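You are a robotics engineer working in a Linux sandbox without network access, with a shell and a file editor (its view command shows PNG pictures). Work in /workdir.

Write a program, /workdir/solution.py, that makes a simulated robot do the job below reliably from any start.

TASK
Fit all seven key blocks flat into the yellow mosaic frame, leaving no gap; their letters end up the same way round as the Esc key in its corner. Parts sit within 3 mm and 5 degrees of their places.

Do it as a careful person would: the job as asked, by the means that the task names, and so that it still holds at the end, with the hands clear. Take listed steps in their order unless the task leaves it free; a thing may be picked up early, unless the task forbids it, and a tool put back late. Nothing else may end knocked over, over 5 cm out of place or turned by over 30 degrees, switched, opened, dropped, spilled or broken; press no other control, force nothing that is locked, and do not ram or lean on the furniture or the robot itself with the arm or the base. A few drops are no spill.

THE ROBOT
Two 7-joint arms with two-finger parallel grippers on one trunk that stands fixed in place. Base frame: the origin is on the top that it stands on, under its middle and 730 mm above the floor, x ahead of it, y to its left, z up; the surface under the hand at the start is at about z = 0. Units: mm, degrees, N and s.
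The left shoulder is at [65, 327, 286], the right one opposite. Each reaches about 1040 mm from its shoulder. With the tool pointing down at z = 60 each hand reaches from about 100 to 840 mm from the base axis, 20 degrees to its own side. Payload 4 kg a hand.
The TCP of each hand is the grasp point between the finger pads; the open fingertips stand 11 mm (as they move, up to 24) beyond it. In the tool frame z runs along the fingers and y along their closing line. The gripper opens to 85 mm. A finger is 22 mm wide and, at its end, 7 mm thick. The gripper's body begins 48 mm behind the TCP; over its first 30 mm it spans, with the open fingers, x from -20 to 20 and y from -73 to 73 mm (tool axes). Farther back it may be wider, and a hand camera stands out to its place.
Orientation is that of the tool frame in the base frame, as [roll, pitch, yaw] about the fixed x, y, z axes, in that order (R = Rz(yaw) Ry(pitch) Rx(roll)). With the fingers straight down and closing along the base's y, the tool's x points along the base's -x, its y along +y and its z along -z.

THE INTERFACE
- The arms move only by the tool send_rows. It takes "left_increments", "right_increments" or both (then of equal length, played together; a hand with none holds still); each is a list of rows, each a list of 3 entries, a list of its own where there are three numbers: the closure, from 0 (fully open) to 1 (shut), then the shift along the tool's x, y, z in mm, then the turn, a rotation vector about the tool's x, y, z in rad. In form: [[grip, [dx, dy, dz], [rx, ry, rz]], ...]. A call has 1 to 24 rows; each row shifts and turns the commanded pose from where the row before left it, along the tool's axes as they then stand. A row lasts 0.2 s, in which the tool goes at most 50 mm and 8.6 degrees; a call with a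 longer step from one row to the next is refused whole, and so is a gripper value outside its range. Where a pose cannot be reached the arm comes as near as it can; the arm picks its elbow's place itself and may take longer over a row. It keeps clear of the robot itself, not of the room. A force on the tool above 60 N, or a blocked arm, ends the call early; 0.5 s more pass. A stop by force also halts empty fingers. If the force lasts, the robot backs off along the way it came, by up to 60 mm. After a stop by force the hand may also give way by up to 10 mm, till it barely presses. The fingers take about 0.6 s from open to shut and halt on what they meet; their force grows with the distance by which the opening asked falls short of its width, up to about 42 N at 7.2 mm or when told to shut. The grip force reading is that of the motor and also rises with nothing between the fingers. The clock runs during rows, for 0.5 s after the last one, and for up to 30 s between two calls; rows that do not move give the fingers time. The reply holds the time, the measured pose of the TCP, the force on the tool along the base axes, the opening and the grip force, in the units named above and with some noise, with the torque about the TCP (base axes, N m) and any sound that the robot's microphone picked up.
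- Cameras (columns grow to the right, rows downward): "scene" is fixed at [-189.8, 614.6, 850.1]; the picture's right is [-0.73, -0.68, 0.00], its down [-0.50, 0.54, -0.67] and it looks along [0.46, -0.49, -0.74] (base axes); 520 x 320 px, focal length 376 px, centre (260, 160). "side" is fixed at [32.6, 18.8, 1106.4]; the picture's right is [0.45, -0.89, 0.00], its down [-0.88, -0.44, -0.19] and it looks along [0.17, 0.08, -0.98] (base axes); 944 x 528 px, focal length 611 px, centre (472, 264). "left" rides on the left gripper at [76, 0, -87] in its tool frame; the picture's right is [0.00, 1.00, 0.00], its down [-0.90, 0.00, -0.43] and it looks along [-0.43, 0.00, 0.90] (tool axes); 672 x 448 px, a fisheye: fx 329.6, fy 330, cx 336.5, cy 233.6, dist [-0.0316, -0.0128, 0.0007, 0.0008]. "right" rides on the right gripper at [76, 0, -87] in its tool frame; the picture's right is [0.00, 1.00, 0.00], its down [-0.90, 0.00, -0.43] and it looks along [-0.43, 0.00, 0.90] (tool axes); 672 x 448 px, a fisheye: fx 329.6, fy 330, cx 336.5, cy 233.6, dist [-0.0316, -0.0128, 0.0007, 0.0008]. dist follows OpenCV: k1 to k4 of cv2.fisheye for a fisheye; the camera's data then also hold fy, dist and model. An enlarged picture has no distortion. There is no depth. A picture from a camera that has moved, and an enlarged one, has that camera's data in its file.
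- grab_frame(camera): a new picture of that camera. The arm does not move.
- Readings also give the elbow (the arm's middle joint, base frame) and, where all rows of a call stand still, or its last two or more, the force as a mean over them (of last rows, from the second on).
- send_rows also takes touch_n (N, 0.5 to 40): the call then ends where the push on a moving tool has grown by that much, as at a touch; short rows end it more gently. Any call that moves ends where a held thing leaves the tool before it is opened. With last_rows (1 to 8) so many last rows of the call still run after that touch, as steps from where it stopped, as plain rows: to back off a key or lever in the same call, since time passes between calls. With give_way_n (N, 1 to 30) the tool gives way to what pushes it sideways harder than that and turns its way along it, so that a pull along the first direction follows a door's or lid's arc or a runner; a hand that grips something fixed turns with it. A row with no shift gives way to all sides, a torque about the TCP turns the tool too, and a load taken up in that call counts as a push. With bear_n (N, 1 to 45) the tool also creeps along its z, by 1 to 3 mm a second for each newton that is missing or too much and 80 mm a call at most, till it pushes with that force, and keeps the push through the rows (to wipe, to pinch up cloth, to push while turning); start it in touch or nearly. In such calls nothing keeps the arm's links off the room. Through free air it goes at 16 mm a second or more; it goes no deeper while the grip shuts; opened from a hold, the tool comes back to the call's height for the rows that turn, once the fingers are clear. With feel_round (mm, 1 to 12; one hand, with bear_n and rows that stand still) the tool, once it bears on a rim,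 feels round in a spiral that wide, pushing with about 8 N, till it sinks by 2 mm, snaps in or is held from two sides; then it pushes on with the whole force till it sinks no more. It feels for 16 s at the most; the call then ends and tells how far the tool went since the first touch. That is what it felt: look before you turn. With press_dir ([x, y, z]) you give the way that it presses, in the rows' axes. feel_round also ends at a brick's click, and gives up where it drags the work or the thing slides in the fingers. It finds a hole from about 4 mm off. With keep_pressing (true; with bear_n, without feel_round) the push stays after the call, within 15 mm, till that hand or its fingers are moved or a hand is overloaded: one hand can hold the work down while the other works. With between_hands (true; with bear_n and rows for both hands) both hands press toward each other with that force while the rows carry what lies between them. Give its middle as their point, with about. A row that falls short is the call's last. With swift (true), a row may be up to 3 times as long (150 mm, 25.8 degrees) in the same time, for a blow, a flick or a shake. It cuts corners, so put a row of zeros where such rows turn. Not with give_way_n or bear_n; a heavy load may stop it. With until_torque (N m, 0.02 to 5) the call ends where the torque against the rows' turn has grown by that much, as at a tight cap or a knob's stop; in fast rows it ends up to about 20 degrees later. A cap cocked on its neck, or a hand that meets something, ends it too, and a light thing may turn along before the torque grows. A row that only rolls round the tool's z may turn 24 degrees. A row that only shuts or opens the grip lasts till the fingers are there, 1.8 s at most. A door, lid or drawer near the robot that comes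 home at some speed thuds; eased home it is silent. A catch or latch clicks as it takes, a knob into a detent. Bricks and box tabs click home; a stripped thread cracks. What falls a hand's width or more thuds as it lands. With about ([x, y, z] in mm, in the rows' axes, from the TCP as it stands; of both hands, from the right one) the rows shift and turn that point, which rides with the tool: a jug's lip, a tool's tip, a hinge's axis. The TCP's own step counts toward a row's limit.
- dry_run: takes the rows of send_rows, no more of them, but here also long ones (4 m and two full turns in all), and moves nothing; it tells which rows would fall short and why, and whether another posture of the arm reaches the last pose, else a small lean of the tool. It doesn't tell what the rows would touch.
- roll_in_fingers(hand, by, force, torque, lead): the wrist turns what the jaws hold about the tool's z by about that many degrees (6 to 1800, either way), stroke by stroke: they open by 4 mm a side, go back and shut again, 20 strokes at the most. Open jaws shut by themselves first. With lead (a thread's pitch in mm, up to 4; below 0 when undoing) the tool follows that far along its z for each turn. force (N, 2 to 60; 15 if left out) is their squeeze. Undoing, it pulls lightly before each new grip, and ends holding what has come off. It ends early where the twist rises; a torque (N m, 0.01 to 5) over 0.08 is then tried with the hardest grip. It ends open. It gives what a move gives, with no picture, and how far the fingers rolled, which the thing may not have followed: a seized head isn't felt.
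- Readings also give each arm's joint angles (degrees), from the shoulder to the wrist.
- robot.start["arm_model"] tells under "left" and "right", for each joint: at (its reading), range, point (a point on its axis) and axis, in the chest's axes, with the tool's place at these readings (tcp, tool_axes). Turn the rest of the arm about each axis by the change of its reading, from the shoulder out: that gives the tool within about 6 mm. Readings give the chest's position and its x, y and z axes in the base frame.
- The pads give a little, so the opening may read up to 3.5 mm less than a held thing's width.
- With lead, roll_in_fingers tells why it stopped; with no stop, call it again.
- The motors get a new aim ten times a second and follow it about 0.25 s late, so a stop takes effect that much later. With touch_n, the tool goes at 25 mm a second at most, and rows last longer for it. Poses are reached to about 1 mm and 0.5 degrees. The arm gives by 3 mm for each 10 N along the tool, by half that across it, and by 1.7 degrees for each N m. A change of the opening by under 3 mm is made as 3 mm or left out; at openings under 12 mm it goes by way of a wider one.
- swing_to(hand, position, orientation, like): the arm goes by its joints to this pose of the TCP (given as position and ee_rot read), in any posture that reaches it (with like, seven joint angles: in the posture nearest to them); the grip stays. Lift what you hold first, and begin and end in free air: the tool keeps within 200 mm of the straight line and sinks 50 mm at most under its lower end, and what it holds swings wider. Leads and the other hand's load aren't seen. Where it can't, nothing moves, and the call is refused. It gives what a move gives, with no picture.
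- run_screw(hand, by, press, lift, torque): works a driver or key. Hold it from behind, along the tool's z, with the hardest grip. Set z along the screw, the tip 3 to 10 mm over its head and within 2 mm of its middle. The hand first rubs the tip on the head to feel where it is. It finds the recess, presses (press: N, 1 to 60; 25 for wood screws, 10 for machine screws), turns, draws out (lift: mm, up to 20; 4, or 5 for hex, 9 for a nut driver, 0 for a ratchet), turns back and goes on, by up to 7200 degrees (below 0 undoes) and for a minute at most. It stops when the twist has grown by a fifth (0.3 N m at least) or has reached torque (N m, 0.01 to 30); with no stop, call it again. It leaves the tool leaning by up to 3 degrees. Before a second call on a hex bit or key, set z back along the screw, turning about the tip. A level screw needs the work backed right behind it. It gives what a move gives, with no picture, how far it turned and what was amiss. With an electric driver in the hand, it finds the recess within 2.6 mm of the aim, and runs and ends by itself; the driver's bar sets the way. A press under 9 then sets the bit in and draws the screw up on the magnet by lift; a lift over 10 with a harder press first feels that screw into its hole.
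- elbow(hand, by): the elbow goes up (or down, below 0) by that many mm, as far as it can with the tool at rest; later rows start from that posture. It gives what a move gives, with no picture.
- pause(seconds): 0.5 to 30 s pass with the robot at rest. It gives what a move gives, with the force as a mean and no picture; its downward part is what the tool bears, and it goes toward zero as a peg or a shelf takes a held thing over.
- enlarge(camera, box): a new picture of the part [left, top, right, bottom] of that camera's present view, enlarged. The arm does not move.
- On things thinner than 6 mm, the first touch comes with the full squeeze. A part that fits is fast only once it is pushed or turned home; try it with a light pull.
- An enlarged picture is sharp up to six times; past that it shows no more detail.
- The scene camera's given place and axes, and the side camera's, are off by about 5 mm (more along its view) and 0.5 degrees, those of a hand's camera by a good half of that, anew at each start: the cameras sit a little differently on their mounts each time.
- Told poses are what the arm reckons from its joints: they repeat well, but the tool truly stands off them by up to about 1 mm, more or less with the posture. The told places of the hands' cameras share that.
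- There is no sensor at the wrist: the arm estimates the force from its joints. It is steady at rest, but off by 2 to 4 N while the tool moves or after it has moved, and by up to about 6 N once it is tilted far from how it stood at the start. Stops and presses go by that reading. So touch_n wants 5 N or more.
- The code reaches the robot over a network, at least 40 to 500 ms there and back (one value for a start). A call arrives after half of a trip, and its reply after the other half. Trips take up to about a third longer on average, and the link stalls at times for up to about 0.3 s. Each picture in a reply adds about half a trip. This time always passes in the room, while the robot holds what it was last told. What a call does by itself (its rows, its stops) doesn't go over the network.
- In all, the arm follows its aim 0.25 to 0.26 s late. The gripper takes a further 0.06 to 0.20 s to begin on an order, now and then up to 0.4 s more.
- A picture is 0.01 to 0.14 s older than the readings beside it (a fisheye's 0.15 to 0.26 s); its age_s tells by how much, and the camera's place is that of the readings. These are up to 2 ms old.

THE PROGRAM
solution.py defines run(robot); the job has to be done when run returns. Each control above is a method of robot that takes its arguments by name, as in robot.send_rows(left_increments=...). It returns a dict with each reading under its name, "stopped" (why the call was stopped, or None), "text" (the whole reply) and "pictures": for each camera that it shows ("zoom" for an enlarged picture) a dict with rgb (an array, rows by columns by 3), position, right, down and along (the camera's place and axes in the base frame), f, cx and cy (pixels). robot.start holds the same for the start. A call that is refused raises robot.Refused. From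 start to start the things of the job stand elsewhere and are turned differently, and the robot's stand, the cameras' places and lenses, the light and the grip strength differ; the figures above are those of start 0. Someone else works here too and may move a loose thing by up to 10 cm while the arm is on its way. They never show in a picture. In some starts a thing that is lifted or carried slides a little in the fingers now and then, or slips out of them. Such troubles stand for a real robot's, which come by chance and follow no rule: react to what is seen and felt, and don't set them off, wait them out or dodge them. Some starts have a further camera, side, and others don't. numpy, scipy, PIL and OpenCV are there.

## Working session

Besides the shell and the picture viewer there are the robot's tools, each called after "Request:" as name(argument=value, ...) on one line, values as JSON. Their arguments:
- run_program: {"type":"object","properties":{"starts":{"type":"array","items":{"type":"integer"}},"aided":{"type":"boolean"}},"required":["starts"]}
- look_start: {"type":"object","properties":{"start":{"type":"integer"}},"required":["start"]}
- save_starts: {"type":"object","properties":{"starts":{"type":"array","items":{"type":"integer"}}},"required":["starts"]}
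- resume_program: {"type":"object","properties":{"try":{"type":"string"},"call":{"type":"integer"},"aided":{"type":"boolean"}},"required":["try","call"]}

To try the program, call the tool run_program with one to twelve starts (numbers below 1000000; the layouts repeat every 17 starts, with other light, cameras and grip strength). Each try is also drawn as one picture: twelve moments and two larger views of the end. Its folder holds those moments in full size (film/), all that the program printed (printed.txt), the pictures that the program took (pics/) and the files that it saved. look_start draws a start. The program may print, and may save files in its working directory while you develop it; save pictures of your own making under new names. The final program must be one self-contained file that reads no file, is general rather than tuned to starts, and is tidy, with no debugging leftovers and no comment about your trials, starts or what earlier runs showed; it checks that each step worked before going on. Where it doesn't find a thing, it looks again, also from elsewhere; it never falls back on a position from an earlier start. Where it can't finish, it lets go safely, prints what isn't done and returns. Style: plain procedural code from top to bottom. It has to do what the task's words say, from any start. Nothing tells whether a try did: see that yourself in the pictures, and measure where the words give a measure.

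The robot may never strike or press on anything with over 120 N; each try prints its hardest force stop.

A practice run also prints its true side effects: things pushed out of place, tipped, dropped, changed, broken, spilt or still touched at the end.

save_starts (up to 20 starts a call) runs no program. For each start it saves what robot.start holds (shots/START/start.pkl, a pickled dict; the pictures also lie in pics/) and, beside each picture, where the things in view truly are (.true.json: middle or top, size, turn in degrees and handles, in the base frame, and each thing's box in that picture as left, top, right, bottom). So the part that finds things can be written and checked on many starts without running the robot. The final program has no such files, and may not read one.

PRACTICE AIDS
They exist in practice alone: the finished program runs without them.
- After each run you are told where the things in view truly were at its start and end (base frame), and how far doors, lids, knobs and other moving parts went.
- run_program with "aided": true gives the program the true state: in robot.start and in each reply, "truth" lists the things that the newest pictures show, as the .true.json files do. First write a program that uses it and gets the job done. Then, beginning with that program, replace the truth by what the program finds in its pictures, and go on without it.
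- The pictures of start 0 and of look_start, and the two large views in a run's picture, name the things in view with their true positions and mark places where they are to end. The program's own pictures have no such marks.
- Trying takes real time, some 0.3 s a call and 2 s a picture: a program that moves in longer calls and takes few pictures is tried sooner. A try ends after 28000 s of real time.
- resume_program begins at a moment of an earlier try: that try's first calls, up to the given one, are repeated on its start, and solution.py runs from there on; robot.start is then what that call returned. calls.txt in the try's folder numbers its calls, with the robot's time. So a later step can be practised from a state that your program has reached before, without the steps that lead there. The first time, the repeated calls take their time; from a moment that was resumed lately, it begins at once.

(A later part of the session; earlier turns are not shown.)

```bash
cd /workdir; mkdir -p dev; cat > dev/ov.py <<'E'
import pickle,json,numpy as np,cv2
ims=[]
for i in range(17):
    d=pickle.load(open(f'shots/{i}/start.pkl','rb'))
    print(i,d['left_position'],d['left_ee_rot'],d['right_position'],d['right_ee_rot'],d['chest position'],d['left_joint angles'],d['right_joint angles'])
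    T={}
    for c in d['pictures']:
        for t in json.load(open(f'shots/{i}/pics/000_{c}.true.json'))['things']: T[t['name']]=t
    for n,t in T.items(): print('    ',n,t['centre'],t['size'],t['yaw'],t['tilt'],t['foot_top_z'], {k:v for k,v in t.items() if k not in('name','centre','size','yaw','tilt','foot_top_z','box')})
    print('    ',{c:(p['position'].tolist(),p['rgb'].shape,p['f']) for c,p in d['pictures'].items()})
    ims.append(cv2.resize(d['pictures']['side']['rgb'],(629,352),interpolation=cv2.INTER_AREA))
ims.append(ims[0]*0)
for k in range(2):
    m=np.vstack([np.hstack(ims[k*9+r*3:k*9+r*3+3]) for r in range(3)])
    cv2.imwrite(f'dev/ov{k}.png',m[:,:,::-1])
E
python3 dev/ov.py
```

```text
0 [371.3, 270.6, 321.5] [-179.8, 0.0, -180.0] [451.8, -85.8, 289.6] [180.0, 0.0, -180.0] [-0.0, 0.2, 285.8] [120.6, -35.0, 71.5, 103.9, 32.9, 88.7, 126.4] [13.3, 24.6, -28.4, 81.5, 11.7, 76.8, 137.8]
     mosaic frame [260.0, 69.0, 14.0] [159.0, 159.0, 29.0] 35.0 0 [0.0, 29.0] {}
     blue key block [353.0, -317.0, 26.0] [76.0, 38.0, 33.0] -138.0 0 [9.0, 42.0] {}
     red key block [268.0, -189.0, 26.0] [57.0, 57.0, 33.0] 160.0 0 [9.0, 42.0] {}
     cream key block [308.0, 319.0, 26.0] [57.0, 57.0, 33.0] -111.0 0 [9.0, 42.0] {}
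     green key block [394.0, -199.0, 26.0] [38.0, 76.0, 33.0] -16.0 0 [9.0, 42.0] {}
     black key block [392.0, 321.0, 26.0] [38.0, 76.0, 33.0] 161.0 0 [9.0, 42.0] {}
     orange key block [261.0, 516.0, 26.0] [57.0, 38.0, 33.0] -126.0 0 [9.0, 42.0] {}
     grey key block [427.0, 478.0, 26.0] [57.0, 57.0, 33.0] -129.0 0 [9.0, 42.0] {}
     right block board [320.0, -228.0, 5.0] [250.0, 240.0, 9.0] -106.0 0 [0.0, 9.0] {}
     left block board [313.0, 433.0, 5.0] [250.0, 240.0, 9.0] -85.0 0 [0.0, 9.0] {}
     {'scene': ([-189.8, 614.6, 850.1], (320, 520, 3), 376.5), 'right': ([375.0, -86.6, 376.0], (448, 672, 3), 329.6), 'left': ([294.2, 270.7, 408.0], (448, 672, 3), 329.6), 'side': ([32.6, 18.8, 1106.4], (528, 944, 3), 611.1)}
1 [385.4, 446.3, 342.1] [180.0, 0.0, 180.0] [376.2, 10.2, 352.4] [179.9, 0.0, -180.0] [-0.1, 0.0, 285.8] [3.1, 4.6, 25.4, 95.6, -2.0, 80.3, -157.5] [49.0, 20.9, 3.2, 72.2, -1.1, 86.9, 134.1]
     mosaic frame [387.0, 179.0, 14.0] [159.0, 159.0, 29.0] -165.0 0 [0.0, 29.0] {}
     blue key block [412.0, -136.0, 26.0] [76.0, 38.0, 33.0] 35.0 0 [9.0, 42.0] {}
     red key block [240.0, -45.0, 26.0] [57.0, 57.0, 33.0] 53.0 0 [9.0, 42.0] {}
     cream key block [291.0, 411.0, 26.0] [57.0, 57.0, 33.0] 20.0 0 [9.0, 42.0] {}
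     green key block [273.0, -152.0, 26.0] [38.0, 76.0, 33.0] 37.0 0 [9.0, 42.0] {}
     black key block [423.0, 401.0, 23.0] [38.0, 76.0, 33.0] -124.0 13 [-3.0, 49.0] {}
     orange key block [235.0, 549.0, 26.0] [57.0, 38.0, 33.0] -8.0 0 [9.0, 42.0] {}
     grey key block [350.0, 579.0, 26.0] [57.0, 57.0, 33.0] -11.0 0 [9.0, 42.0] {}
     left block board [288.0, 475.0, 5.0] [250.0, 240.0, 9.0] -89.0 0 [0.0, 9.0] {}
     right block board [299.0, -143.0, 5.0] [250.0, 240.0, 9.0] -78.0 0 [0.0, 9.0] {}
     {'scene': ([324.7, 969.0, 667.6], (320, 520, 3), 324.4), 'right': ([298.8, 9.9, 438.7], (448, 672, 3), 329.6), 'left': ([308.6, 446.2, 428.5], (448, 672, 3), 329.6), 'side': ([105.2, -17.9, 1094.5], (528, 944, 3), 456.7)}
2 [450.6, 602.5, 264.9] [-180.0, 0.0, -179.9] [373.6, 43.4, 312.7] [-180.0, 0.0, 180.0] [-0.3, -0.0, 285.7] [-22.1, 25.1, 19.9, 83.1, -8.6, 73.3, -137.4] [50.5, 24.8, 1.1, 73.5, -0.5, 81.7, 130.6]
     mosaic frame [270.0, 189.0, 14.0] [159.0, 159.0, 29.0] 157.0 0 [0.0, 29.0] {}
     blue key block [462.0, -84.0, 18.0] [76.0, 38.0, 33.0] -71.0 93 [-1.0, 38.0] {}
     red key block [321.0, 38.0, 24.0] [57.0, 57.0, 33.0] -111.0 17 [-4.0, 51.0] {}
     cream key block [429.0, 327.0, 17.0] [57.0, 57.0, 33.0] 154.0 0 [0.0, 33.0] {}
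     green key block [364.0, -185.0, 26.0] [38.0, 76.0, 33.0] -90.0 0 [9.0, 42.0] {}
     black key block [439.0, 445.0, 22.0] [38.0, 76.0, 33.0] -149.0 13 [-3.0, 47.0] {}
     orange key block [281.0, 616.0, 22.0] [57.0, 38.0, 33.0] 180.0 23 [0.0, 45.0] {}
     grey key block [322.0, 404.0, 26.0] [57.0, 57.0, 33.0] 167.0 0 [9.0, 42.0] {}
     left block board [298.0, 480.0, 5.0] [250.0, 240.0, 9.0] -90.0 0 [0.0, 9.0] {}
     right block board [296.0, -108.0, 5.0] [250.0, 240.0, 9.0] -73.0 0 [0.0, 9.0] {}
     {'scene': ([398.5, -586.8, 751.7], (320, 520, 3), 341.1), 'right': ([297.6, 44.8, 398.9], (448, 672, 3), 329.6), 'left': ([374.6, 602.7, 351.4], (448, 672, 3), 329.6), 'side': ([554.3, 170.1, 1091.6], (528, 944, 3), 719.5)}
3 [538.1, 435.4, 276.8] [-180.0, -0.1, 180.0] [373.9, -41.9, 300.5] [-180.0, 0.0, 180.0] [0.1, 0.1, 285.8] [10.7, 28.7, 38.2, 79.1, -17.6, 78.2, -152.4] [35.5, 17.2, -9.4, 87.4, 2.8, 75.5, 134.9]
     mosaic frame [325.0, 118.0, 14.0] [159.0, 159.0, 29.0] -42.0 0 [0.0, 29.0] {}
     blue key block [279.0, -75.0, 26.0] [76.0, 38.0, 33.0] 62.0 0 [9.0, 42.0] {}
     red key block [221.0, 2.0, 26.0] [57.0, 57.0, 33.0] -151.0 0 [9.0, 42.0] {}
     cream key block [529.0, 340.0, 26.0] [57.0, 57.0, 33.0] -145.0 0 [9.0, 42.0] {}
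     green key block [83.0, -151.0, 26.0] [38.0, 76.0, 33.0] 153.0 0 [9.0, 42.0] {}
     black key block [546.0, 242.0, 26.0] [38.0, 76.0, 33.0] 41.0 0 [9.0, 42.0] {}
     orange key block [566.0, 422.0, 26.0] [57.0, 38.0, 33.0] -42.0 0 [9.0, 42.0] {}
     grey key block [692.0, 324.0, 26.0] [57.0, 57.0, 33.0] 74.0 0 [9.0, 42.0] {}
     left block board [562.0, 344.0, 5.0] [250.0, 240.0, 9.0] -138.0 0 [0.0, 9.0] {}
     right block board [179.0, -86.0, 5.0] [250.0, 240.0, 9.0] -134.0 0 [0.0, 9.0] {}
     {'scene': ([923.6, 509.7, 812.8], (320, 520, 3), 281.4), 'right': ([297.4, -42.8, 386.8], (448, 672, 3), 329.6), 'left': ([461.7, 434.9, 363.7], (448, 672, 3), 329.6), 'side': ([-107.6, -160.2, 1468.0], (528, 944, 3), 607.2)}
4 [448.7, 630.8, 272.7] [180.0, 0.0, -180.0] [375.0, 27.8, 255.1] [180.0, 0.0, 180.0] [-0.0, -0.0, 285.8] [-23.5, 27.1, 23.1, 79.0, -10.6, 76.1, -133.0] [47.9, 25.2, -0.9, 83.7, 0.4, 71.1, 131.2]
     mosaic frame [368.0, 196.0, 14.0] [159.0, 159.0, 29.0] 10.0 0 [0.0, 29.0] {}
     blue key block [435.0, -128.0, 25.0] [76.0, 38.0, 33.0] 68.0 15 [0.0, 50.0] {}
     red key block [391.0, 46.0, 26.0] [57.0, 57.0, 33.0] -85.0 22 [-1.0, 53.0] {}
     cream key block [242.0, 614.0, 26.0] [57.0, 57.0, 33.0] -175.0 0 [9.0, 42.0] {}
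     green key block [279.0, 40.0, 23.0] [38.0, 76.0, 33.0] 1.0 11 [0.0, 47.0] {}
     black key block [397.0, 453.0, 22.0] [38.0, 76.0, 33.0] 4.0 22 [0.0, 45.0] {}
     orange key block [329.0, 565.0, 26.0] [57.0, 38.0, 33.0] -3.0 0 [9.0, 42.0] {}
     grey key block [316.0, 349.0, 21.0] [57.0, 57.0, 33.0] -160.0 11 [-2.0, 44.0] {}
     right block board [303.0, -95.0, 5.0] [250.0, 240.0, 9.0] -82.0 0 [0.0, 9.0] {}
     left block board [261.0, 495.0, 5.0] [250.0, 240.0, 9.0] -85.0 0 [0.0, 9.0] {}
     {'scene': ([253.0, 848.9, 841.2], (320, 520, 3), 336.9), 'right': ([299.7, 27.0, 341.4], (448, 672, 3), 329.6), 'left': ([372.4, 630.4, 359.1], (448, 672, 3), 329.6), 'side': ([480.9, 320.1, 1055.4], (528, 944, 3), 662.1)}
5 [538.0, -75.8, 316.5] [180.0, 0.0, 180.0] [377.6, -390.8, 319.4] [-180.0, 0.0, 179.9] [0.1, 0.0, 285.8] [36.6, 50.3, -15.8, 27.8, 12.4, 102.7, 136.0] [106.2, -43.8, 67.0, 103.1, 39.8, 95.8, 138.0]
     mosaic frame [395.0, -230.0, 14.0] [159.0, 159.0, 29.0] -56.0 0 [0.0, 29.0] {}
     blue key block [439.0, -600.0, 26.0] [76.0, 38.0, 33.0] 175.0 0 [9.0, 42.0] {}
     red key block [363.0, -403.0, 23.0] [57.0, 57.0, 33.0] -77.0 10 [0.0, 46.0] {}
     cream key block [315.0, 39.0, 26.0] [57.0, 57.0, 33.0] -154.0 0 [9.0, 42.0] {}
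     green key block [288.0, -585.0, 26.0] [38.0, 76.0, 33.0] -101.0 0 [9.0, 42.0] {}
     black key block [418.0, 5.0, 26.0] [38.0, 76.0, 33.0] -126.0 0 [9.0, 42.0] {}
     orange key block [476.0, 97.0, 22.0] [57.0, 38.0, 33.0] 116.0 17 [-3.0, 46.0] {}
     grey key block [295.0, 189.0, 20.0] [57.0, 57.0, 33.0] 30.0 13 [-5.0, 45.0] {}
     right block board [348.0, -548.0, 5.0] [250.0, 240.0, 9.0] -109.0 0 [0.0, 9.0] {}
     left block board [339.0, 38.0, 5.0] [250.0, 240.0, 9.0] -92.0 0 [0.0, 9.0] {}
     {'scene': ([575.1, -785.4, 822.2], (320, 520, 3), 310.4), 'right': ([300.4, -391.4, 405.9], (448, 672, 3), 329.6), 'left': ([461.4, -76.0, 403.1], (448, 672, 3), 329.6), 'side': ([167.1, -250.7, 1083.0], (528, 944, 3), 670.0)}
6 [448.6, 475.9, 255.0] [180.0, 0.0, 180.0] [376.1, -13.1, 315.1] [180.0, 0.0, 179.9] [-0.0, -0.1, 285.9] [5.6, 19.0, 35.8, 96.6, -11.9, 68.3, -146.9] [43.0, 19.4, -2.8, 81.4, 0.9, 79.3, 134.1]
     mosaic frame [362.0, 171.0, 14.0] [159.0, 159.0, 29.0] -8.0 0 [0.0, 29.0] {}
     blue key block [423.0, -124.0, 26.0] [76.0, 38.0, 33.0] 39.0 0 [9.0, 42.0] {}
     red key block [345.0, -253.0, 26.0] [57.0, 57.0, 33.0] 175.0 0 [9.0, 42.0] {}
     cream key block [332.0, 322.0, 26.0] [57.0, 57.0, 33.0] -172.0 0 [9.0, 42.0] {}
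     green key block [392.0, 4.0, 22.0] [38.0, 76.0, 33.0] -134.0 12 [-3.0, 47.0] {}
     black key block [454.0, 318.0, 26.0] [38.0, 76.0, 33.0] 159.0 0 [9.0, 42.0] {}
     orange key block [378.0, 542.0, 26.0] [57.0, 38.0, 33.0] -179.0 0 [9.0, 42.0] {}
     grey key block [279.0, 515.0, 26.0] [57.0, 57.0, 33.0] -159.0 0 [9.0, 42.0] {}
     left block board [348.0, 418.0, 5.0] [250.0, 240.0, 9.0] -89.0 0 [0.0, 9.0] {}
     right block board [371.0, -143.0, 5.0] [250.0, 240.0, 9.0] -84.0 0 [0.0, 9.0] {}
     {'scene': ([201.9, 849.8, 755.9], (320, 520, 3), 319.0), 'right': ([299.8, -13.8, 401.4], (448, 672, 3), 329.6), 'left': ([371.8, 475.5, 341.6], (448, 672, 3), 329.6), 'side': ([591.2, -53.6, 1073.0], (528, 944, 3), 725.3)}
7 [452.5, 301.1, 333.6] [-179.9, 0.0, -179.9] [435.8, -148.5, 333.1] [-180.0, 0.0, 179.9] [-0.1, 0.2, 285.9] [-43.7, 26.0, -72.7, 87.0, 24.7, 85.2, 150.5] [-0.1, 18.2, -35.9, 83.6, 10.7, 81.7, 143.9]
     mosaic frame [342.0, 106.0, 14.0] [159.0, 159.0, 29.0] -11.0 0 [0.0, 29.0] {}
     blue key block [360.0, -147.0, 26.0] [76.0, 38.0, 33.0] -156.0 0 [9.0, 42.0] {}
     red key block [250.0, -202.0, 26.0] [57.0, 57.0, 33.0] 89.0 0 [9.0, 42.0] {}
     cream key block [232.0, 361.0, 26.0] [57.0, 57.0, 33.0] 89.0 0 [9.0, 42.0] {}
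     green key block [332.0, -326.0, 26.0] [38.0, 76.0, 33.0] -121.0 0 [9.0, 42.0] {}
     black key block [303.0, 280.0, 25.0] [38.0, 76.0, 33.0] 159.0 14 [-1.0, 51.0] {}
     orange key block [313.0, 461.0, 26.0] [57.0, 38.0, 33.0] -39.0 0 [9.0, 42.0] {}
     grey key block [400.0, 450.0, 26.0] [57.0, 57.0, 33.0] -179.0 0 [9.0, 42.0] {}
     right block board [309.0, -211.0, 5.0] [250.0, 240.0, 9.0] -85.0 0 [0.0, 9.0] {}
     left block board [295.0, 412.0, 5.0] [250.0, 240.0, 9.0] -98.0 0 [0.0, 9.0] {}
     {'scene': ([-451.4, 764.0, 1020.7], (320, 520, 3), 439.6), 'right': ([358.9, -147.3, 419.2], (448, 672, 3), 329.6), 'left': ([376.6, 301.6, 420.1], (448, 672, 3), 329.6), 'side': ([2.3, 159.6, 1095.3], (528, 944, 3), 725.3)}
8 [489.8, 571.5, 257.1] [-180.0, 0.0, 180.0] [372.5, 49.4, 326.1] [179.9, -0.1, 179.9] [-0.1, -0.1, 285.9] [-12.3, 28.4, 27.6, 80.8, -13.2, 74.0, -139.2] [52.4, 25.0, 3.5, 70.7, -1.7, 84.3, 130.9]
     mosaic frame [240.0, 200.0, 14.0] [159.0, 159.0, 29.0] 62.0 0 [0.0, 29.0] {}
     blue key block [393.0, 85.0, 18.0] [76.0, 38.0, 33.0] -2.0 93 [-1.0, 38.0] {}
     red key block [250.0, 29.0, 25.0] [57.0, 57.0, 33.0] -86.0 19 [-1.0, 50.0] {}
     cream key block [285.0, 358.0, 26.0] [57.0, 57.0, 33.0] 174.0 0 [9.0, 42.0] {}
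     green key block [314.0, -188.0, 26.0] [38.0, 76.0, 33.0] 40.0 0 [9.0, 42.0] {}
     black key block [298.0, 447.0, 26.0] [38.0, 76.0, 33.0] 6.0 0 [9.0, 42.0] {}
     orange key block [257.0, 530.0, 26.0] [57.0, 38.0, 33.0] -98.0 0 [9.0, 42.0] {}
     grey key block [321.0, 626.0, 20.0] [57.0, 57.0, 33.0] 29.0 12 [-4.0, 45.0] {}
     left block board [285.0, 475.0, 5.0] [250.0, 240.0, 9.0] -89.0 0 [0.0, 9.0] {}
     right block board [336.0, -92.0, 5.0] [250.0, 240.0, 9.0] -83.0 0 [0.0, 9.0] {}
     {'scene': ([164.4, 1162.2, 1059.3], (320, 520, 3), 416.9), 'right': ([295.7, 50.3, 412.5], (448, 672, 3), 329.6), 'left': ([413.4, 572.0, 343.7], (448, 672, 3), 329.6), 'side': ([550.1, 280.7, 1117.3], (528, 944, 3), 725.3)}
9 [440.0, 410.3, 257.4] [-180.0, 0.1, 180.0] [456.8, -54.9, 259.4] [180.0, 0.0, 179.9] [0.2, 0.0, 285.7] [37.6, 23.2, 69.4, 101.6, -23.0, 71.2, -142.1] [22.0, 27.5, -20.0, 81.3, 9.5, 73.0, 137.2]
     mosaic frame [411.0, 222.0, 14.0] [159.0, 159.0, 29.0] -95.0 0 [0.0, 29.0] {}
     blue key block [436.0, -129.0, 26.0] [76.0, 38.0, 33.0] 17.0 0 [9.0, 42.0] {}
     red key block [351.0, -218.0, 26.0] [57.0, 57.0, 33.0] -24.0 0 [9.0, 42.0] {}
     cream key block [290.0, 389.0, 26.0] [57.0, 57.0, 33.0] 155.0 0 [9.0, 42.0] {}
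     green key block [441.0, 23.0, 26.0] [38.0, 76.0, 33.0] 115.0 0 [9.0, 42.0] {}
     black key block [440.0, 405.0, 26.0] [38.0, 76.0, 33.0] 171.0 0 [9.0, 42.0] {}
     orange key block [396.0, 519.0, 26.0] [57.0, 38.0, 33.0] 69.0 0 [9.0, 42.0] {}
     grey key block [382.0, 620.0, 26.0] [57.0, 57.0, 33.0] 50.0 0 [9.0, 42.0] {}
     right block board [370.0, -101.0, 5.0] [250.0, 240.0, 9.0] -77.0 0 [0.0, 9.0] {}
     left block board [333.0, 479.0, 5.0] [250.0, 240.0, 9.0] -87.0 0 [0.0, 9.0] {}
     {'scene': ([67.8, 942.8, 731.2], (320, 520, 3), 365.4), 'right': ([379.3, -55.4, 345.7], (448, 672, 3), 329.6), 'left': ([363.0, 410.5, 344.0], (448, 672, 3), 329.6), 'side': ([47.7, -127.2, 1084.5], (528, 944, 3), 544.6)}
10 [540.3, 59.3, 325.2] [-180.0, 0.0, 180.0] [375.2, -266.3, 344.1] [179.9, 0.1, 180.0] [-0.0, 0.0, 285.8] [19.0, 36.1, -22.7, 54.9, 13.2, 91.1, 142.6] [119.7, -30.8, 73.3, 99.8, 29.4, 89.9, 131.0]
     mosaic frame [482.0, -51.0, 14.0] [159.0, 159.0, 29.0] 88.0 0 [0.0, 29.0] {}
     blue key block [455.0, -240.0, 22.0] [76.0, 38.0, 33.0] -104.0 22 [0.0, 44.0] {}
     red key block [354.0, -211.0, 26.0] [57.0, 57.0, 33.0] 73.0 0 [9.0, 42.0] {}
     cream key block [360.0, 175.0, 26.0] [57.0, 57.0, 33.0] 55.0 0 [9.0, 42.0] {}
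     green key block [367.0, -368.0, 26.0] [38.0, 76.0, 33.0] -37.0 0 [9.0, 42.0] {}
     black key block [400.0, 366.0, 22.0] [38.0, 76.0, 33.0] 83.0 23 [0.0, 45.0] {}
     orange key block [293.0, 285.0, 26.0] [57.0, 38.0, 33.0] 6.0 0 [9.0, 42.0] {}
     grey key block [298.0, 380.0, 22.0] [57.0, 57.0, 33.0] 104.0 9 [0.0, 44.0] {}
     right block board [286.0, -320.0, 5.0] [250.0, 240.0, 9.0] -111.0 0 [0.0, 9.0] {}
     left block board [348.0, 230.0, 5.0] [250.0, 240.0, 9.0] -90.0 0 [0.0, 9.0] {}
     {'scene': ([593.7, 719.9, 622.1], (320, 520, 3), 346.0), 'right': ([297.9, -265.0, 430.2], (448, 672, 3), 329.6), 'left': ([463.7, 59.9, 411.9], (448, 672, 3), 329.6), 'side': ([48.9, -234.7, 1001.5], (528, 944, 3), 655.6)}
11 [439.1, 135.7, 255.2] [-180.0, 0.0, 180.0] [423.6, -179.8, 321.4] [179.9, -0.1, 179.9] [-0.0, 0.1, 285.7] [-0.2, 23.5, -38.9, 92.6, 15.5, 69.5, 138.1] [-12.4, 17.1, -46.2, 89.2, 12.3, 79.1, 145.0]
     mosaic frame [483.0, 32.0, 14.0] [159.0, 159.0, 29.0] -24.0 0 [0.0, 29.0] {}
     blue key block [454.0, -280.0, 26.0] [76.0, 38.0, 33.0] -128.0 0 [9.0, 42.0] {}
     red key block [296.0, -339.0, 26.0] [57.0, 57.0, 33.0] -169.0 0 [9.0, 42.0] {}
     cream key block [359.0, 279.0, 26.0] [57.0, 57.0, 33.0] 39.0 0 [9.0, 42.0] {}
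     green key block [471.0, -160.0, 24.0] [38.0, 76.0, 33.0] -168.0 15 [-3.0, 50.0] {}
     black key block [391.0, 419.0, 26.0] [38.0, 76.0, 33.0] -128.0 0 [9.0, 42.0] {}
     orange key block [282.0, 385.0, 26.0] [57.0, 38.0, 33.0] -17.0 0 [9.0, 42.0] {}
     grey key block [467.0, 328.0, 25.0] [57.0, 57.0, 33.0] 109.0 15 [0.0, 51.0] {}
     left block board [342.0, 304.0, 5.0] [250.0, 240.0, 9.0] -95.0 0 [0.0, 9.0] {}
     right block board [345.0, -257.0, 5.0] [250.0, 240.0, 9.0] -110.0 0 [0.0, 9.0] {}
     {'scene': ([210.3, -617.9, 844.3], (320, 520, 3), 390.2), 'right': ([347.6, -180.6, 408.0], (448, 672, 3), 329.6), 'left': ([362.8, 135.4, 341.8], (448, 672, 3), 329.6), 'side': ([52.0, 79.1, 1086.9], (528, 944, 3), 725.3)}
12 [472.9, 589.0, 308.5] [-180.0, 0.0, -180.0] [375.3, -21.8, 320.6] [-180.0, 0.0, 180.0] [0.0, 0.0, 285.9] [-11.2, 26.7, 34.7, 75.2, -15.0, 82.6, -135.1] [42.0, 18.4, -3.1, 81.8, 1.0, 79.9, 134.9]
     mosaic frame [239.0, 189.0, 14.0] [159.0, 159.0, 29.0] -11.0 0 [0.0, 29.0] {}
     blue key block [428.0, -66.0, 26.0] [76.0, 38.0, 33.0] 96.0 0 [9.0, 42.0] {}
     red key block [274.0, 15.0, 26.0] [57.0, 57.0, 33.0] -13.0 0 [9.0, 42.0] {}
     cream key block [355.0, 365.0, 25.0] [57.0, 57.0, 33.0] -55.0 19 [-4.0, 53.0] {}
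     green key block [307.0, -199.0, 26.0] [38.0, 76.0, 33.0] 93.0 0 [9.0, 42.0] {}
     black key block [335.0, 620.0, 26.0] [38.0, 76.0, 33.0] -83.0 0 [9.0, 42.0] {}
     orange key block [253.0, 386.0, 26.0] [57.0, 38.0, 33.0] -12.0 0 [9.0, 42.0] {}
     grey key block [336.0, 522.0, 26.0] [57.0, 57.0, 33.0] 144.0 0 [9.0, 42.0] {}
     right block board [315.0, -89.0, 5.0] [250.0, 240.0, 9.0] -79.0 0 [0.0, 9.0] {}
     left block board [303.0, 496.0, 5.0] [250.0, 240.0, 9.0] -90.0 0 [0.0, 9.0] {}
     {'scene': ([197.1, 1224.8, 962.0], (320, 520, 3), 439.6), 'right': ([298.0, -22.5, 406.8], (448, 672, 3), 329.6), 'left': ([396.0, 589.1, 394.9], (448, 672, 3), 329.6), 'side': ([514.6, 97.6, 1480.2], (528, 944, 3), 725.3)}
13 [591.5, -44.5, 244.3] [180.0, 0.0, 180.0] [418.2, -510.6, 329.0] [180.0, 0.0, 179.9] [0.1, -0.2, 286.0] [32.4, 53.5, -10.0, 33.9, 8.0, 93.0, 142.1] [0.1, 13.6, 34.9, 88.9, -7.8, 80.0, -144.6]
     mosaic frame [378.0, -288.0, 14.0] [159.0, 159.0, 29.0] 84.0 0 [0.0, 29.0] {}
     blue key block [383.0, -547.0, 26.0] [76.0, 38.0, 33.0] 122.0 0 [9.0, 42.0] {}
     red key block [322.0, -437.0, 26.0] [57.0, 57.0, 33.0] 98.0 0 [9.0, 42.0] {}
     cream key block [294.0, 40.0, 26.0] [57.0, 57.0, 33.0] 46.0 0 [9.0, 42.0] {}
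     green key block [379.0, -660.0, 26.0] [38.0, 76.0, 33.0] -113.0 0 [9.0, 42.0] {}
     black key block [426.0, -91.0, 26.0] [38.0, 76.0, 33.0] 169.0 0 [9.0, 42.0] {}
     orange key block [401.0, 39.0, 26.0] [57.0, 38.0, 33.0] -107.0 0 [9.0, 42.0] {}
     grey key block [404.0, 137.0, 26.0] [57.0, 57.0, 33.0] -116.0 0 [9.0, 42.0] {}
     right block board [348.0, -540.0, 5.0] [250.0, 240.0, 9.0] -90.0 0 [0.0, 9.0] {}
     left block board [347.0, 17.0, 5.0] [250.0, 240.0, 9.0] -80.0 0 [0.0, 9.0] {}
     {'scene': ([531.7, 513.3, 646.9], (320, 520, 3), 346.7), 'right': ([341.8, -509.8, 415.6], (448, 672, 3), 329.6), 'left': ([515.4, -44.1, 331.0], (448, 672, 3), 329.6), 'side': ([328.9, -140.9, 1094.2], (528, 944, 3), 530.3)}
14 [423.2, 341.5, 340.1] [-179.9, 0.1, -179.9] [373.1, -50.7, 335.7] [180.0, 0.0, 179.9] [-0.1, 0.0, 285.9] [-57.8, 34.1, -94.2, 91.0, 34.0, 91.4, 143.7] [33.6, 15.5, -10.8, 83.3, 2.9, 81.5, 135.5]
     mosaic frame [385.0, 150.0, 14.0] [159.0, 159.0, 29.0] -11.0 0 [0.0, 29.0] {}
     blue key block [318.0, -278.0, 21.0] [76.0, 38.0, 33.0] -3.0 14 [0.0, 42.0] {}
     red key block [483.0, -18.0, 23.0] [57.0, 57.0, 33.0] 6.0 13 [-1.0, 46.0] {}
     cream key block [350.0, 397.0, 26.0] [57.0, 57.0, 33.0] -86.0 0 [9.0, 42.0] {}
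     green key block [398.0, -192.0, 26.0] [38.0, 76.0, 33.0] 90.0 0 [9.0, 42.0] {}
     black key block [310.0, 288.0, 26.0] [38.0, 76.0, 33.0] 96.0 0 [9.0, 42.0] {}
     orange key block [467.0, 522.0, 23.0] [57.0, 38.0, 33.0] -130.0 12 [0.0, 46.0] {}
     grey key block [494.0, 342.0, 21.0] [57.0, 57.0, 33.0] -19.0 12 [-3.0, 45.0] {}
     right block board [350.0, -131.0, 5.0] [250.0, 240.0, 9.0] -89.0 0 [0.0, 9.0] {}
     left block board [342.0, 422.0, 5.0] [250.0, 240.0, 9.0] -85.0 0 [0.0, 9.0] {}
     {'scene': ([491.8, -504.1, 850.1], (320, 520, 3), 334.4), 'right': ([297.1, -51.7, 421.7], (448, 672, 3), 329.6), 'left': ([346.8, 340.7, 426.6], (448, 672, 3), 329.6), 'side': ([97.3, 131.4, 1083.1], (528, 944, 3), 725.3)}
15 [446.8, 108.9, 261.5] [179.9, 0.1, 179.9] [469.8, -274.8, 341.3] [179.9, 0.0, 179.9] [-0.0, -0.1, 285.7] [7.6, 24.3, -32.4, 88.3, 13.6, 71.3, 137.9] [-37.7, 31.1, -76.5, 82.4, 30.2, 89.6, 143.1]
     mosaic frame [467.0, 10.0, 14.0] [159.0, 159.0, 29.0] 138.0 0 [0.0, 29.0] {}
     blue key block [448.0, -319.0, 26.0] [76.0, 38.0, 33.0] -171.0 0 [9.0, 42.0] {}
     red key block [347.0, -382.0, 23.0] [57.0, 57.0, 33.0] 1.0 15 [-1.0, 47.0] {}
     cream key block [289.0, 320.0, 26.0] [57.0, 57.0, 33.0] -108.0 0 [9.0, 42.0] {}
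     green key block [323.0, -267.0, 26.0] [38.0, 76.0, 33.0] 177.0 0 [9.0, 42.0] {}
     black key block [401.0, 283.0, 26.0] [38.0, 76.0, 33.0] 116.0 0 [9.0, 42.0] {}
     orange key block [396.0, 475.0, 26.0] [57.0, 38.0, 33.0] -103.0 0 [9.0, 42.0] {}
     grey key block [463.0, 404.0, 24.0] [57.0, 57.0, 33.0] 18.0 11 [0.0, 47.0] {}
     right block board [365.0, -247.0, 5.0] [250.0, 240.0, 9.0] -92.0 0 [0.0, 9.0] {}
     left block board [315.0, 363.0, 5.0] [250.0, 240.0, 9.0] -106.0 0 [0.0, 9.0] {}
     {'scene': ([90.6, -1058.1, 1457.2], (320, 520, 3), 439.6), 'right': ([394.5, -274.1, 427.5], (448, 672, 3), 329.6), 'left': ([370.9, 109.0, 348.1], (448, 672, 3), 329.6), 'side': ([589.4, 163.8, 1091.7], (528, 944, 3), 658.1)}
16 [430.5, 475.3, 285.2] [179.9, 0.0, 179.6] [374.2, 39.8, 263.2] [-179.9, -0.2, 179.7] [0.1, 0.0, 285.9] [5.9, 14.9, 35.4, 95.8, -8.9, 72.2, -148.4] [49.4, 26.1, 0.0, 80.7, -0.1, 73.4, 130.4]
     mosaic frame [300.0, 190.0, 14.0] [159.0, 159.0, 29.0] 71.0 0 [0.0, 29.0] {}
     blue key block [368.0, 37.0, 17.0] [76.0, 38.0, 33.0] -22.0 0 [0.0, 33.0] {}
     red key block [217.0, -133.0, 26.0] [57.0, 57.0, 33.0] -87.0 0 [9.0, 42.0] {}
     cream key block [193.0, 438.0, 26.0] [57.0, 57.0, 33.0] -167.0 0 [9.0, 42.0] {}
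     green key block [310.0, -207.0, 26.0] [38.0, 76.0, 33.0] -146.0 0 [9.0, 42.0] {}
     black key block [375.0, 447.0, 22.0] [38.0, 76.0, 33.0] 112.0 10 [-2.0, 46.0] {}
     orange key block [183.0, 549.0, 26.0] [57.0, 38.0, 33.0] 4.0 0 [9.0, 42.0] {}
     grey key block [362.0, 585.0, 26.0] [57.0, 57.0, 33.0] 88.0 23 [0.0, 53.0] {}
     right block board [260.0, -109.0, 5.0] [250.0, 240.0, 9.0] -94.0 0 [0.0, 9.0] {}
     left block board [236.0, 492.0, 5.0] [250.0, 240.0, 9.0] -92.0 0 [0.0, 9.0] {}
     {'scene': ([-353.0, 335.9, 970.6], (320, 520, 3), 427.2), 'right': ([299.3, 40.6, 349.6], (448, 672, 3), 329.6), 'left': ([354.7, 475.3, 371.7], (448, 672, 3), 329.6), 'side': ([459.4, -3.2, 1129.0], (528, 944, 3), 725.3)}
```

View /workdir/dev/ov0.png

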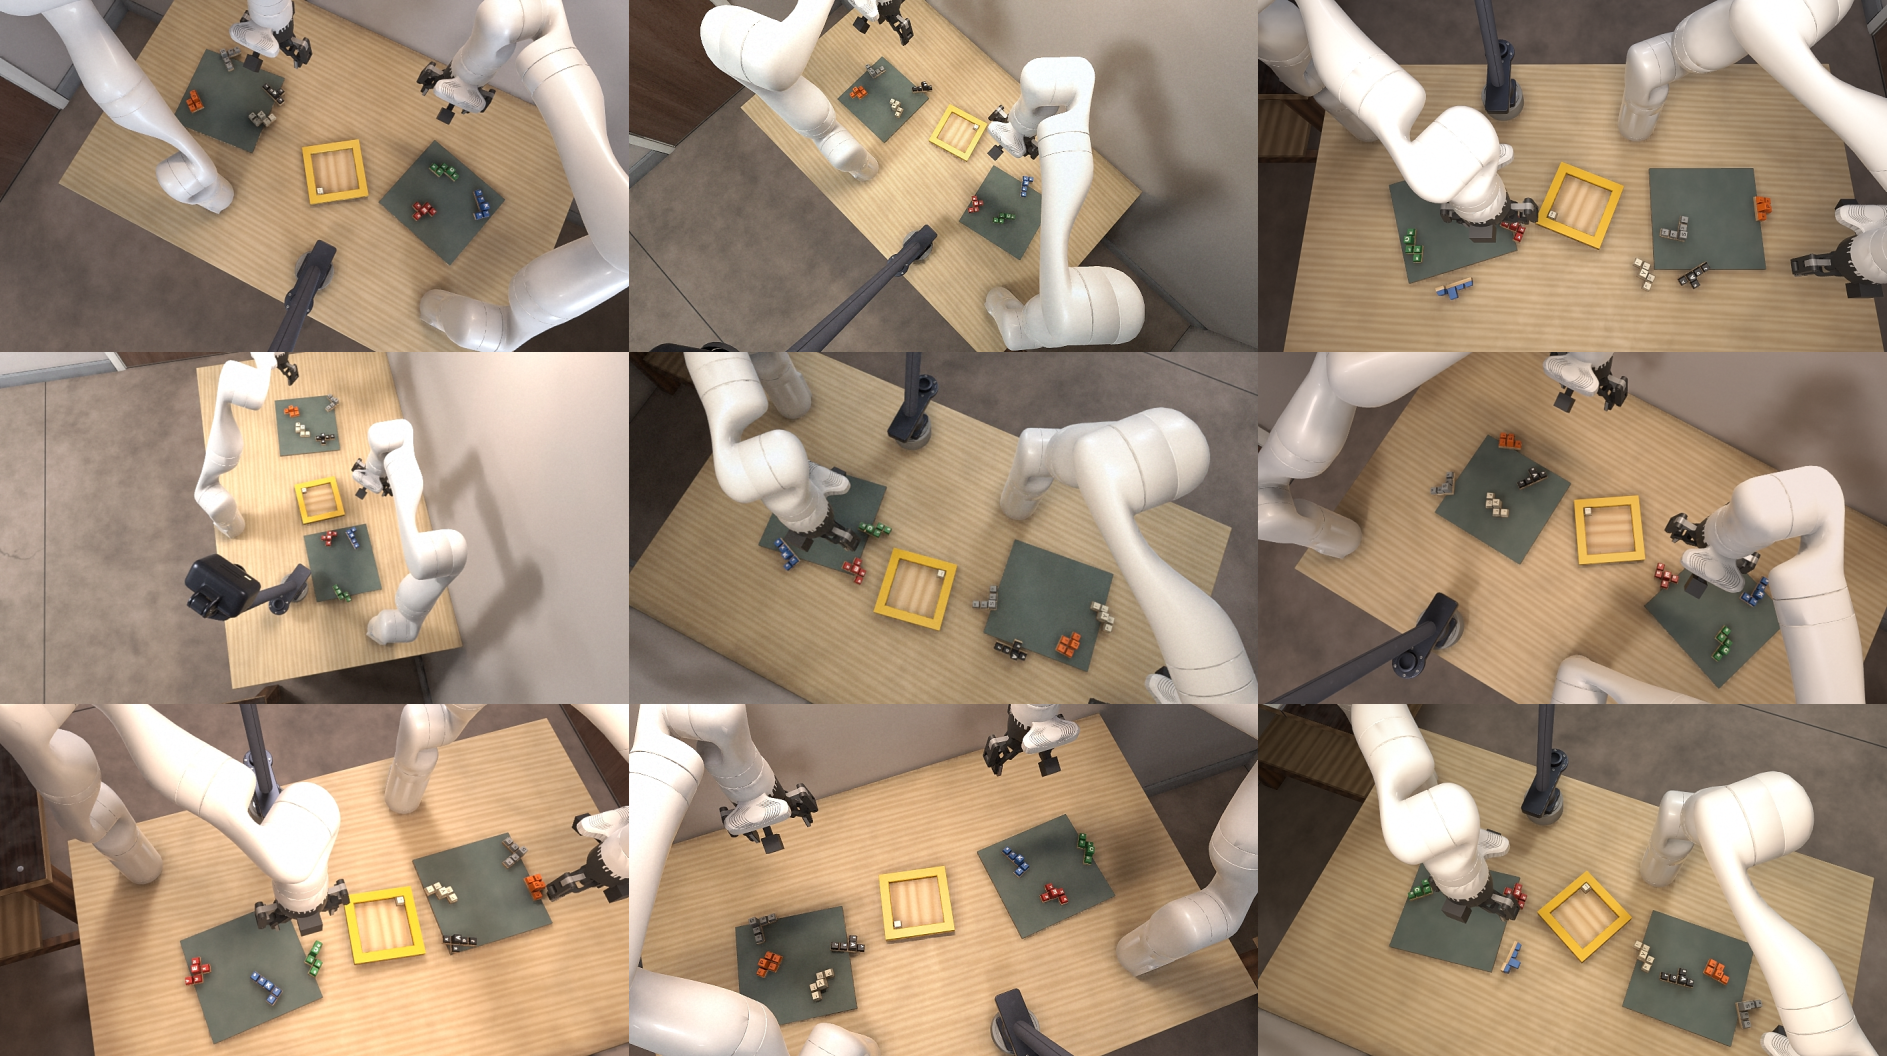

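```bash
cd /workdir; cat > dev/base.py <<'E'
import numpy as np, cv2, pickle, time
from scipy.spatial.transform import Rotation as Rot

def rot_of(r,h): return Rot.from_euler('xyz', r[h+'_ee_rot'], degrees=True).as_matrix()
def down(yaw):
    return Rot.from_euler('xyz',[180,0,yaw+180],degrees=True).as_matrix()
class S: pass
def init(robot):
    S.robot=robot; S.last=robot.start
    S.p={h:np.array(robot.start[h+'_position'],float) for h in('left','right')}
    S.R={h:rot_of(robot.start,h) for h in('left','right')}
    S.g={'left':0.,'right':0.}
def rows_to(p0,R0,p1,R1,g,step=45.,ang=8.):
    rv=Rot.from_matrix(R0.T@R1).as_rotvec()
    n=max(1,int(np.ceil(max(np.linalg.norm(p1-p0)/step,np.degrees(np.linalg.norm(rv))/ang))))
    rows=[];R=R0
    for i in range(n):
        rows.append([g,(R.T@(p1-p0)/n).tolist(),(rv/n).tolist()])
        R=R@Rot.from_rotvec(rv/n).as_matrix()
    return rows
def move(h,p,R=None,g=None,step=45.,ang=8.,**kw):
    p=np.array(p,float)
    if R is None: R=S.R[h]
    if g is not None: S.g[h]=g
    p0=np.array(S.last[h+'_position']);R0=rot_of(S.last,h)
    rows=rows_to(S.p[h],S.R[h],p,R,S.g[h],step,ang)
    for i in range(0,len(rows),24):
        r=S.robot.send_rows(**{h+'_increments':rows[i:i+24]},**kw)
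    S.p[h]=p;S.R[h]=R;S.last=r
    print(h,'->',p.round(1),'got',r[h+'_position'],r[h+'_ee_rot'],r['stopped'],r['clock'],r[h+'_wrist_force'],r[h+'_gripper_width'],r[h+'_joint angles'])
    return r
E
cat dev/base.py > solution.py; cat >> solution.py <<'E'
def run(robot):
    init(robot)
    T={t['name']:t for t in robot.start['truth']} if isinstance(robot.start['truth'],list) else robot.start['truth']
    print(robot.start['truth'])
    out=[]
    r=robot.enlarge(camera='side',box=[440,195,570,320]); print(r['text'],r.keys(),{k:(v if k!='rgb' else v.shape) for k,v in r['pictures']['zoom'].items()})
    for n,h in [('mosaic frame','right'),('red key block','right'),('green key block','right'),('blue key block','right'),('cream key block','left'),('black key block','left'),('grey key block','left'),('orange key block','left')]:
        c=np.array(T[n]['centre'])
        r=move(h,[c[0]+40,c[1],130],down(0))
        print(r['text'], list(r['pictures']))
        r=robot.grab_frame(camera=h); out.append((n,r['pictures'][h]))
        b=[200,0,470,270] if n!='mosaic frame' else [136,0,536,330]
        r=robot.enlarge(camera=h,box=b); out.append((n,r['pictures']['zoom']))
        print(r['text'],{k:(v if k!='rgb' else v.shape) for k,v in r['pictures']['zoom'].items()})
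    pickle.dump(out,open('views.pkl','wb'))
E
```

```text
(no output)
```

Request:
run_program(starts=[0], aided=true)

```text
start 0: the program ran to its end; ended at 16 s after 25 calls; force stops 0; side effects: none; picture: runs/002_start0/film.png
truly, at the start (base frame, mm): mosaic frame middle [260.0, 69.0, 14.0], turned 35.0 degrees; blue key block middle [353.0, -317.0, 26.0], turned -138.0 degrees; red key block middle [268.0, -189.0, 26.0], turned 160.0 degrees; cream key block middle [308.0, 319.0, 26.0], turned -111.0 degrees; green key block middle [394.0, -199.0, 26.0], turned -16.0 degrees; black key block middle [392.0, 321.0, 26.0], turned 161.0 degrees; orange key block middle [261.0, 516.0, 26.0], turned -126.0 degrees; grey key block middle [427.0, 478.0, 26.0], turned -129.0 degrees; right block board middle [320.0, -228.0, 5.0], turned -106.0 degrees; left block board middle [313.0, 433.0, 5.0], turned -85.0 degrees
truly, at the end (base frame, mm): mosaic frame middle [260.0, 69.0, 14.0], turned 35.0 degrees; blue key block middle [353.0, -317.0, 26.0], turned -138.0 degrees; red key block middle [268.0, -189.0, 26.0], turned 160.0 degrees; cream key block middle [308.0, 319.0, 26.0], turned -111.0 degrees; green key block middle [394.0, -199.0, 26.0], turned -16.0 degrees; black key block middle [392.0, 321.0, 26.0], turned 161.0 degrees; orange key block middle [261.0, 516.0, 26.0], turned -126.0 degrees; grey key block middle [427.0, 478.0, 26.0], turned -129.0 degrees; left block board middle [313.0, 433.0, 5.0], turned -85.0 degrees; right block board middle [320.0, -228.0, 5.0], turned -106.0 degrees
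: (672, 672, 3)}
left -> [467. 478. 130.] got [466.3, 479.5, 130.0] [-179.7, 0.0, -180.0] None 13.2 [-0.8, -0.1, 0.0] 85.3 [113.3, -58.4, 97.4, 105.6, 60.3, 75.5, 147.0]
clock: 13.2
left_position: [466.3, 479.5, 130.0]
left_ee_rot: [-179.7, 0.0, -180.0]
left_wrist_force: [-0.8, -0.1, 0.0]
left_wrist_torque: [-0.02, -0.14, 0.21]
left_gripper_width: 85.3
left_grasp_force: 0.0
left_joint angles: [113.3, -58.4, 97.4, 105.6, 60.3, 75.5, 147.0]
left_elbow: [212.2, 650.8, 512.1]
right_position: [392.6, -316.4, 130.0]
right_ee_rot: [-180.0, 0.0, -180.0]
right_wrist_force: [0.2, 0.5, 0.4]
right_wrist_torque: [-0.03, -0.2, -0.03]
right_gripper_width: 85.3
right_grasp_force: 0.0
right_joint angles: [-20.0, 21.6, -28.2, 121.6, 15.5, 40.3, 161.5]
right_elbow: [200.8, -387.9, 677.9]
left joints allow a turn about the tool's z of: [40.0, -360.0]
chest position: [-0.0, 0.2, 285.8]
chest axes: [[1.0, 0.0, 0.0], [0.0, 1.0, 0.0], [0.0, 0.0, 1.0]] []
1.82 times; it has an f, cx and cy of its own {'position': array([389.4, 478.2, 216.4]), 'right': array([ 0.0015,  1.    , -0.0021]), 'down': array([ 9.023e-01, -5.000e-04,  4.311e-01]), 'along': array([ 0.4311, -0.0025, -0.9023]), 'f': 599.3, 'cx': 340.4, 'cy': 591.4, 'age_s': 0.228, 'rgb': (672, 672, 3)}
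left -> [301. 516. 130.] got [299.8, 515.9, 130.0] [-180.0, 0.2, -180.0] None 15.2 [-0.1, 1.1, 0.6] 85.3 [85.0, -54.7, 85.8, 129.0, 59.2, 71.4, 149.8]
clock: 15.2
left_position: [299.8, 515.9, 130.0]
left_ee_rot: [-180.0, 0.2, -180.0]
left_wrist_force: [-0.1, 1.1, 0.6]
left_wrist_torque: [-0.29, -0.14, 0.08]
left_gripper_width: 85.3
left_grasp_force: 0.0
left_joint angles: [85.0, -54.7, 85.8, 129.0, 59.2, 71.4, 149.8]
left_elbow: [40.9, 669.1, 534.1]
right_position: [392.5, -316.2, 129.9]
right_ee_rot: [-180.0, 0.0, -180.0]
right_wrist_force: [0.2, 0.2, 0.4]
right_wrist_torque: [-0.04, -0.23, 0.01]
right_gripper_width: 85.3
right_grasp_force: 0.1
right_joint angles: [-20.0, 21.6, -28.1, 121.6, 15.5, 40.3, 161.5]
right_elbow: [200.8, -387.9, 677.9]
left joints allow a turn about the tool's z of: [50.0, -360.0]
chest position: [-0.0, 0.2, 285.8]
chest axes: [[1.0, 0.0001, 0.0], [-0.0001, 1.0, 0.0], [0.0, 0.0, 1.0]] []
1.82 times; it has an f, cx and cy of its own {'position': array([223.3, 515.4, 216.7]), 'right': array([ 8.e-04,  1.e+00, -6.e-04]), 'down': array([ 9.020e-01, -5.000e-04,  4.318e-01]), 'along': array([ 4.318e-01, -9.000e-04, -9.020e-01]), 'f': 599.3, 'cx': 340.4, 'cy': 591.4, 'age_s': 0.237, 'rgb': (672, 672, 3)}
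```

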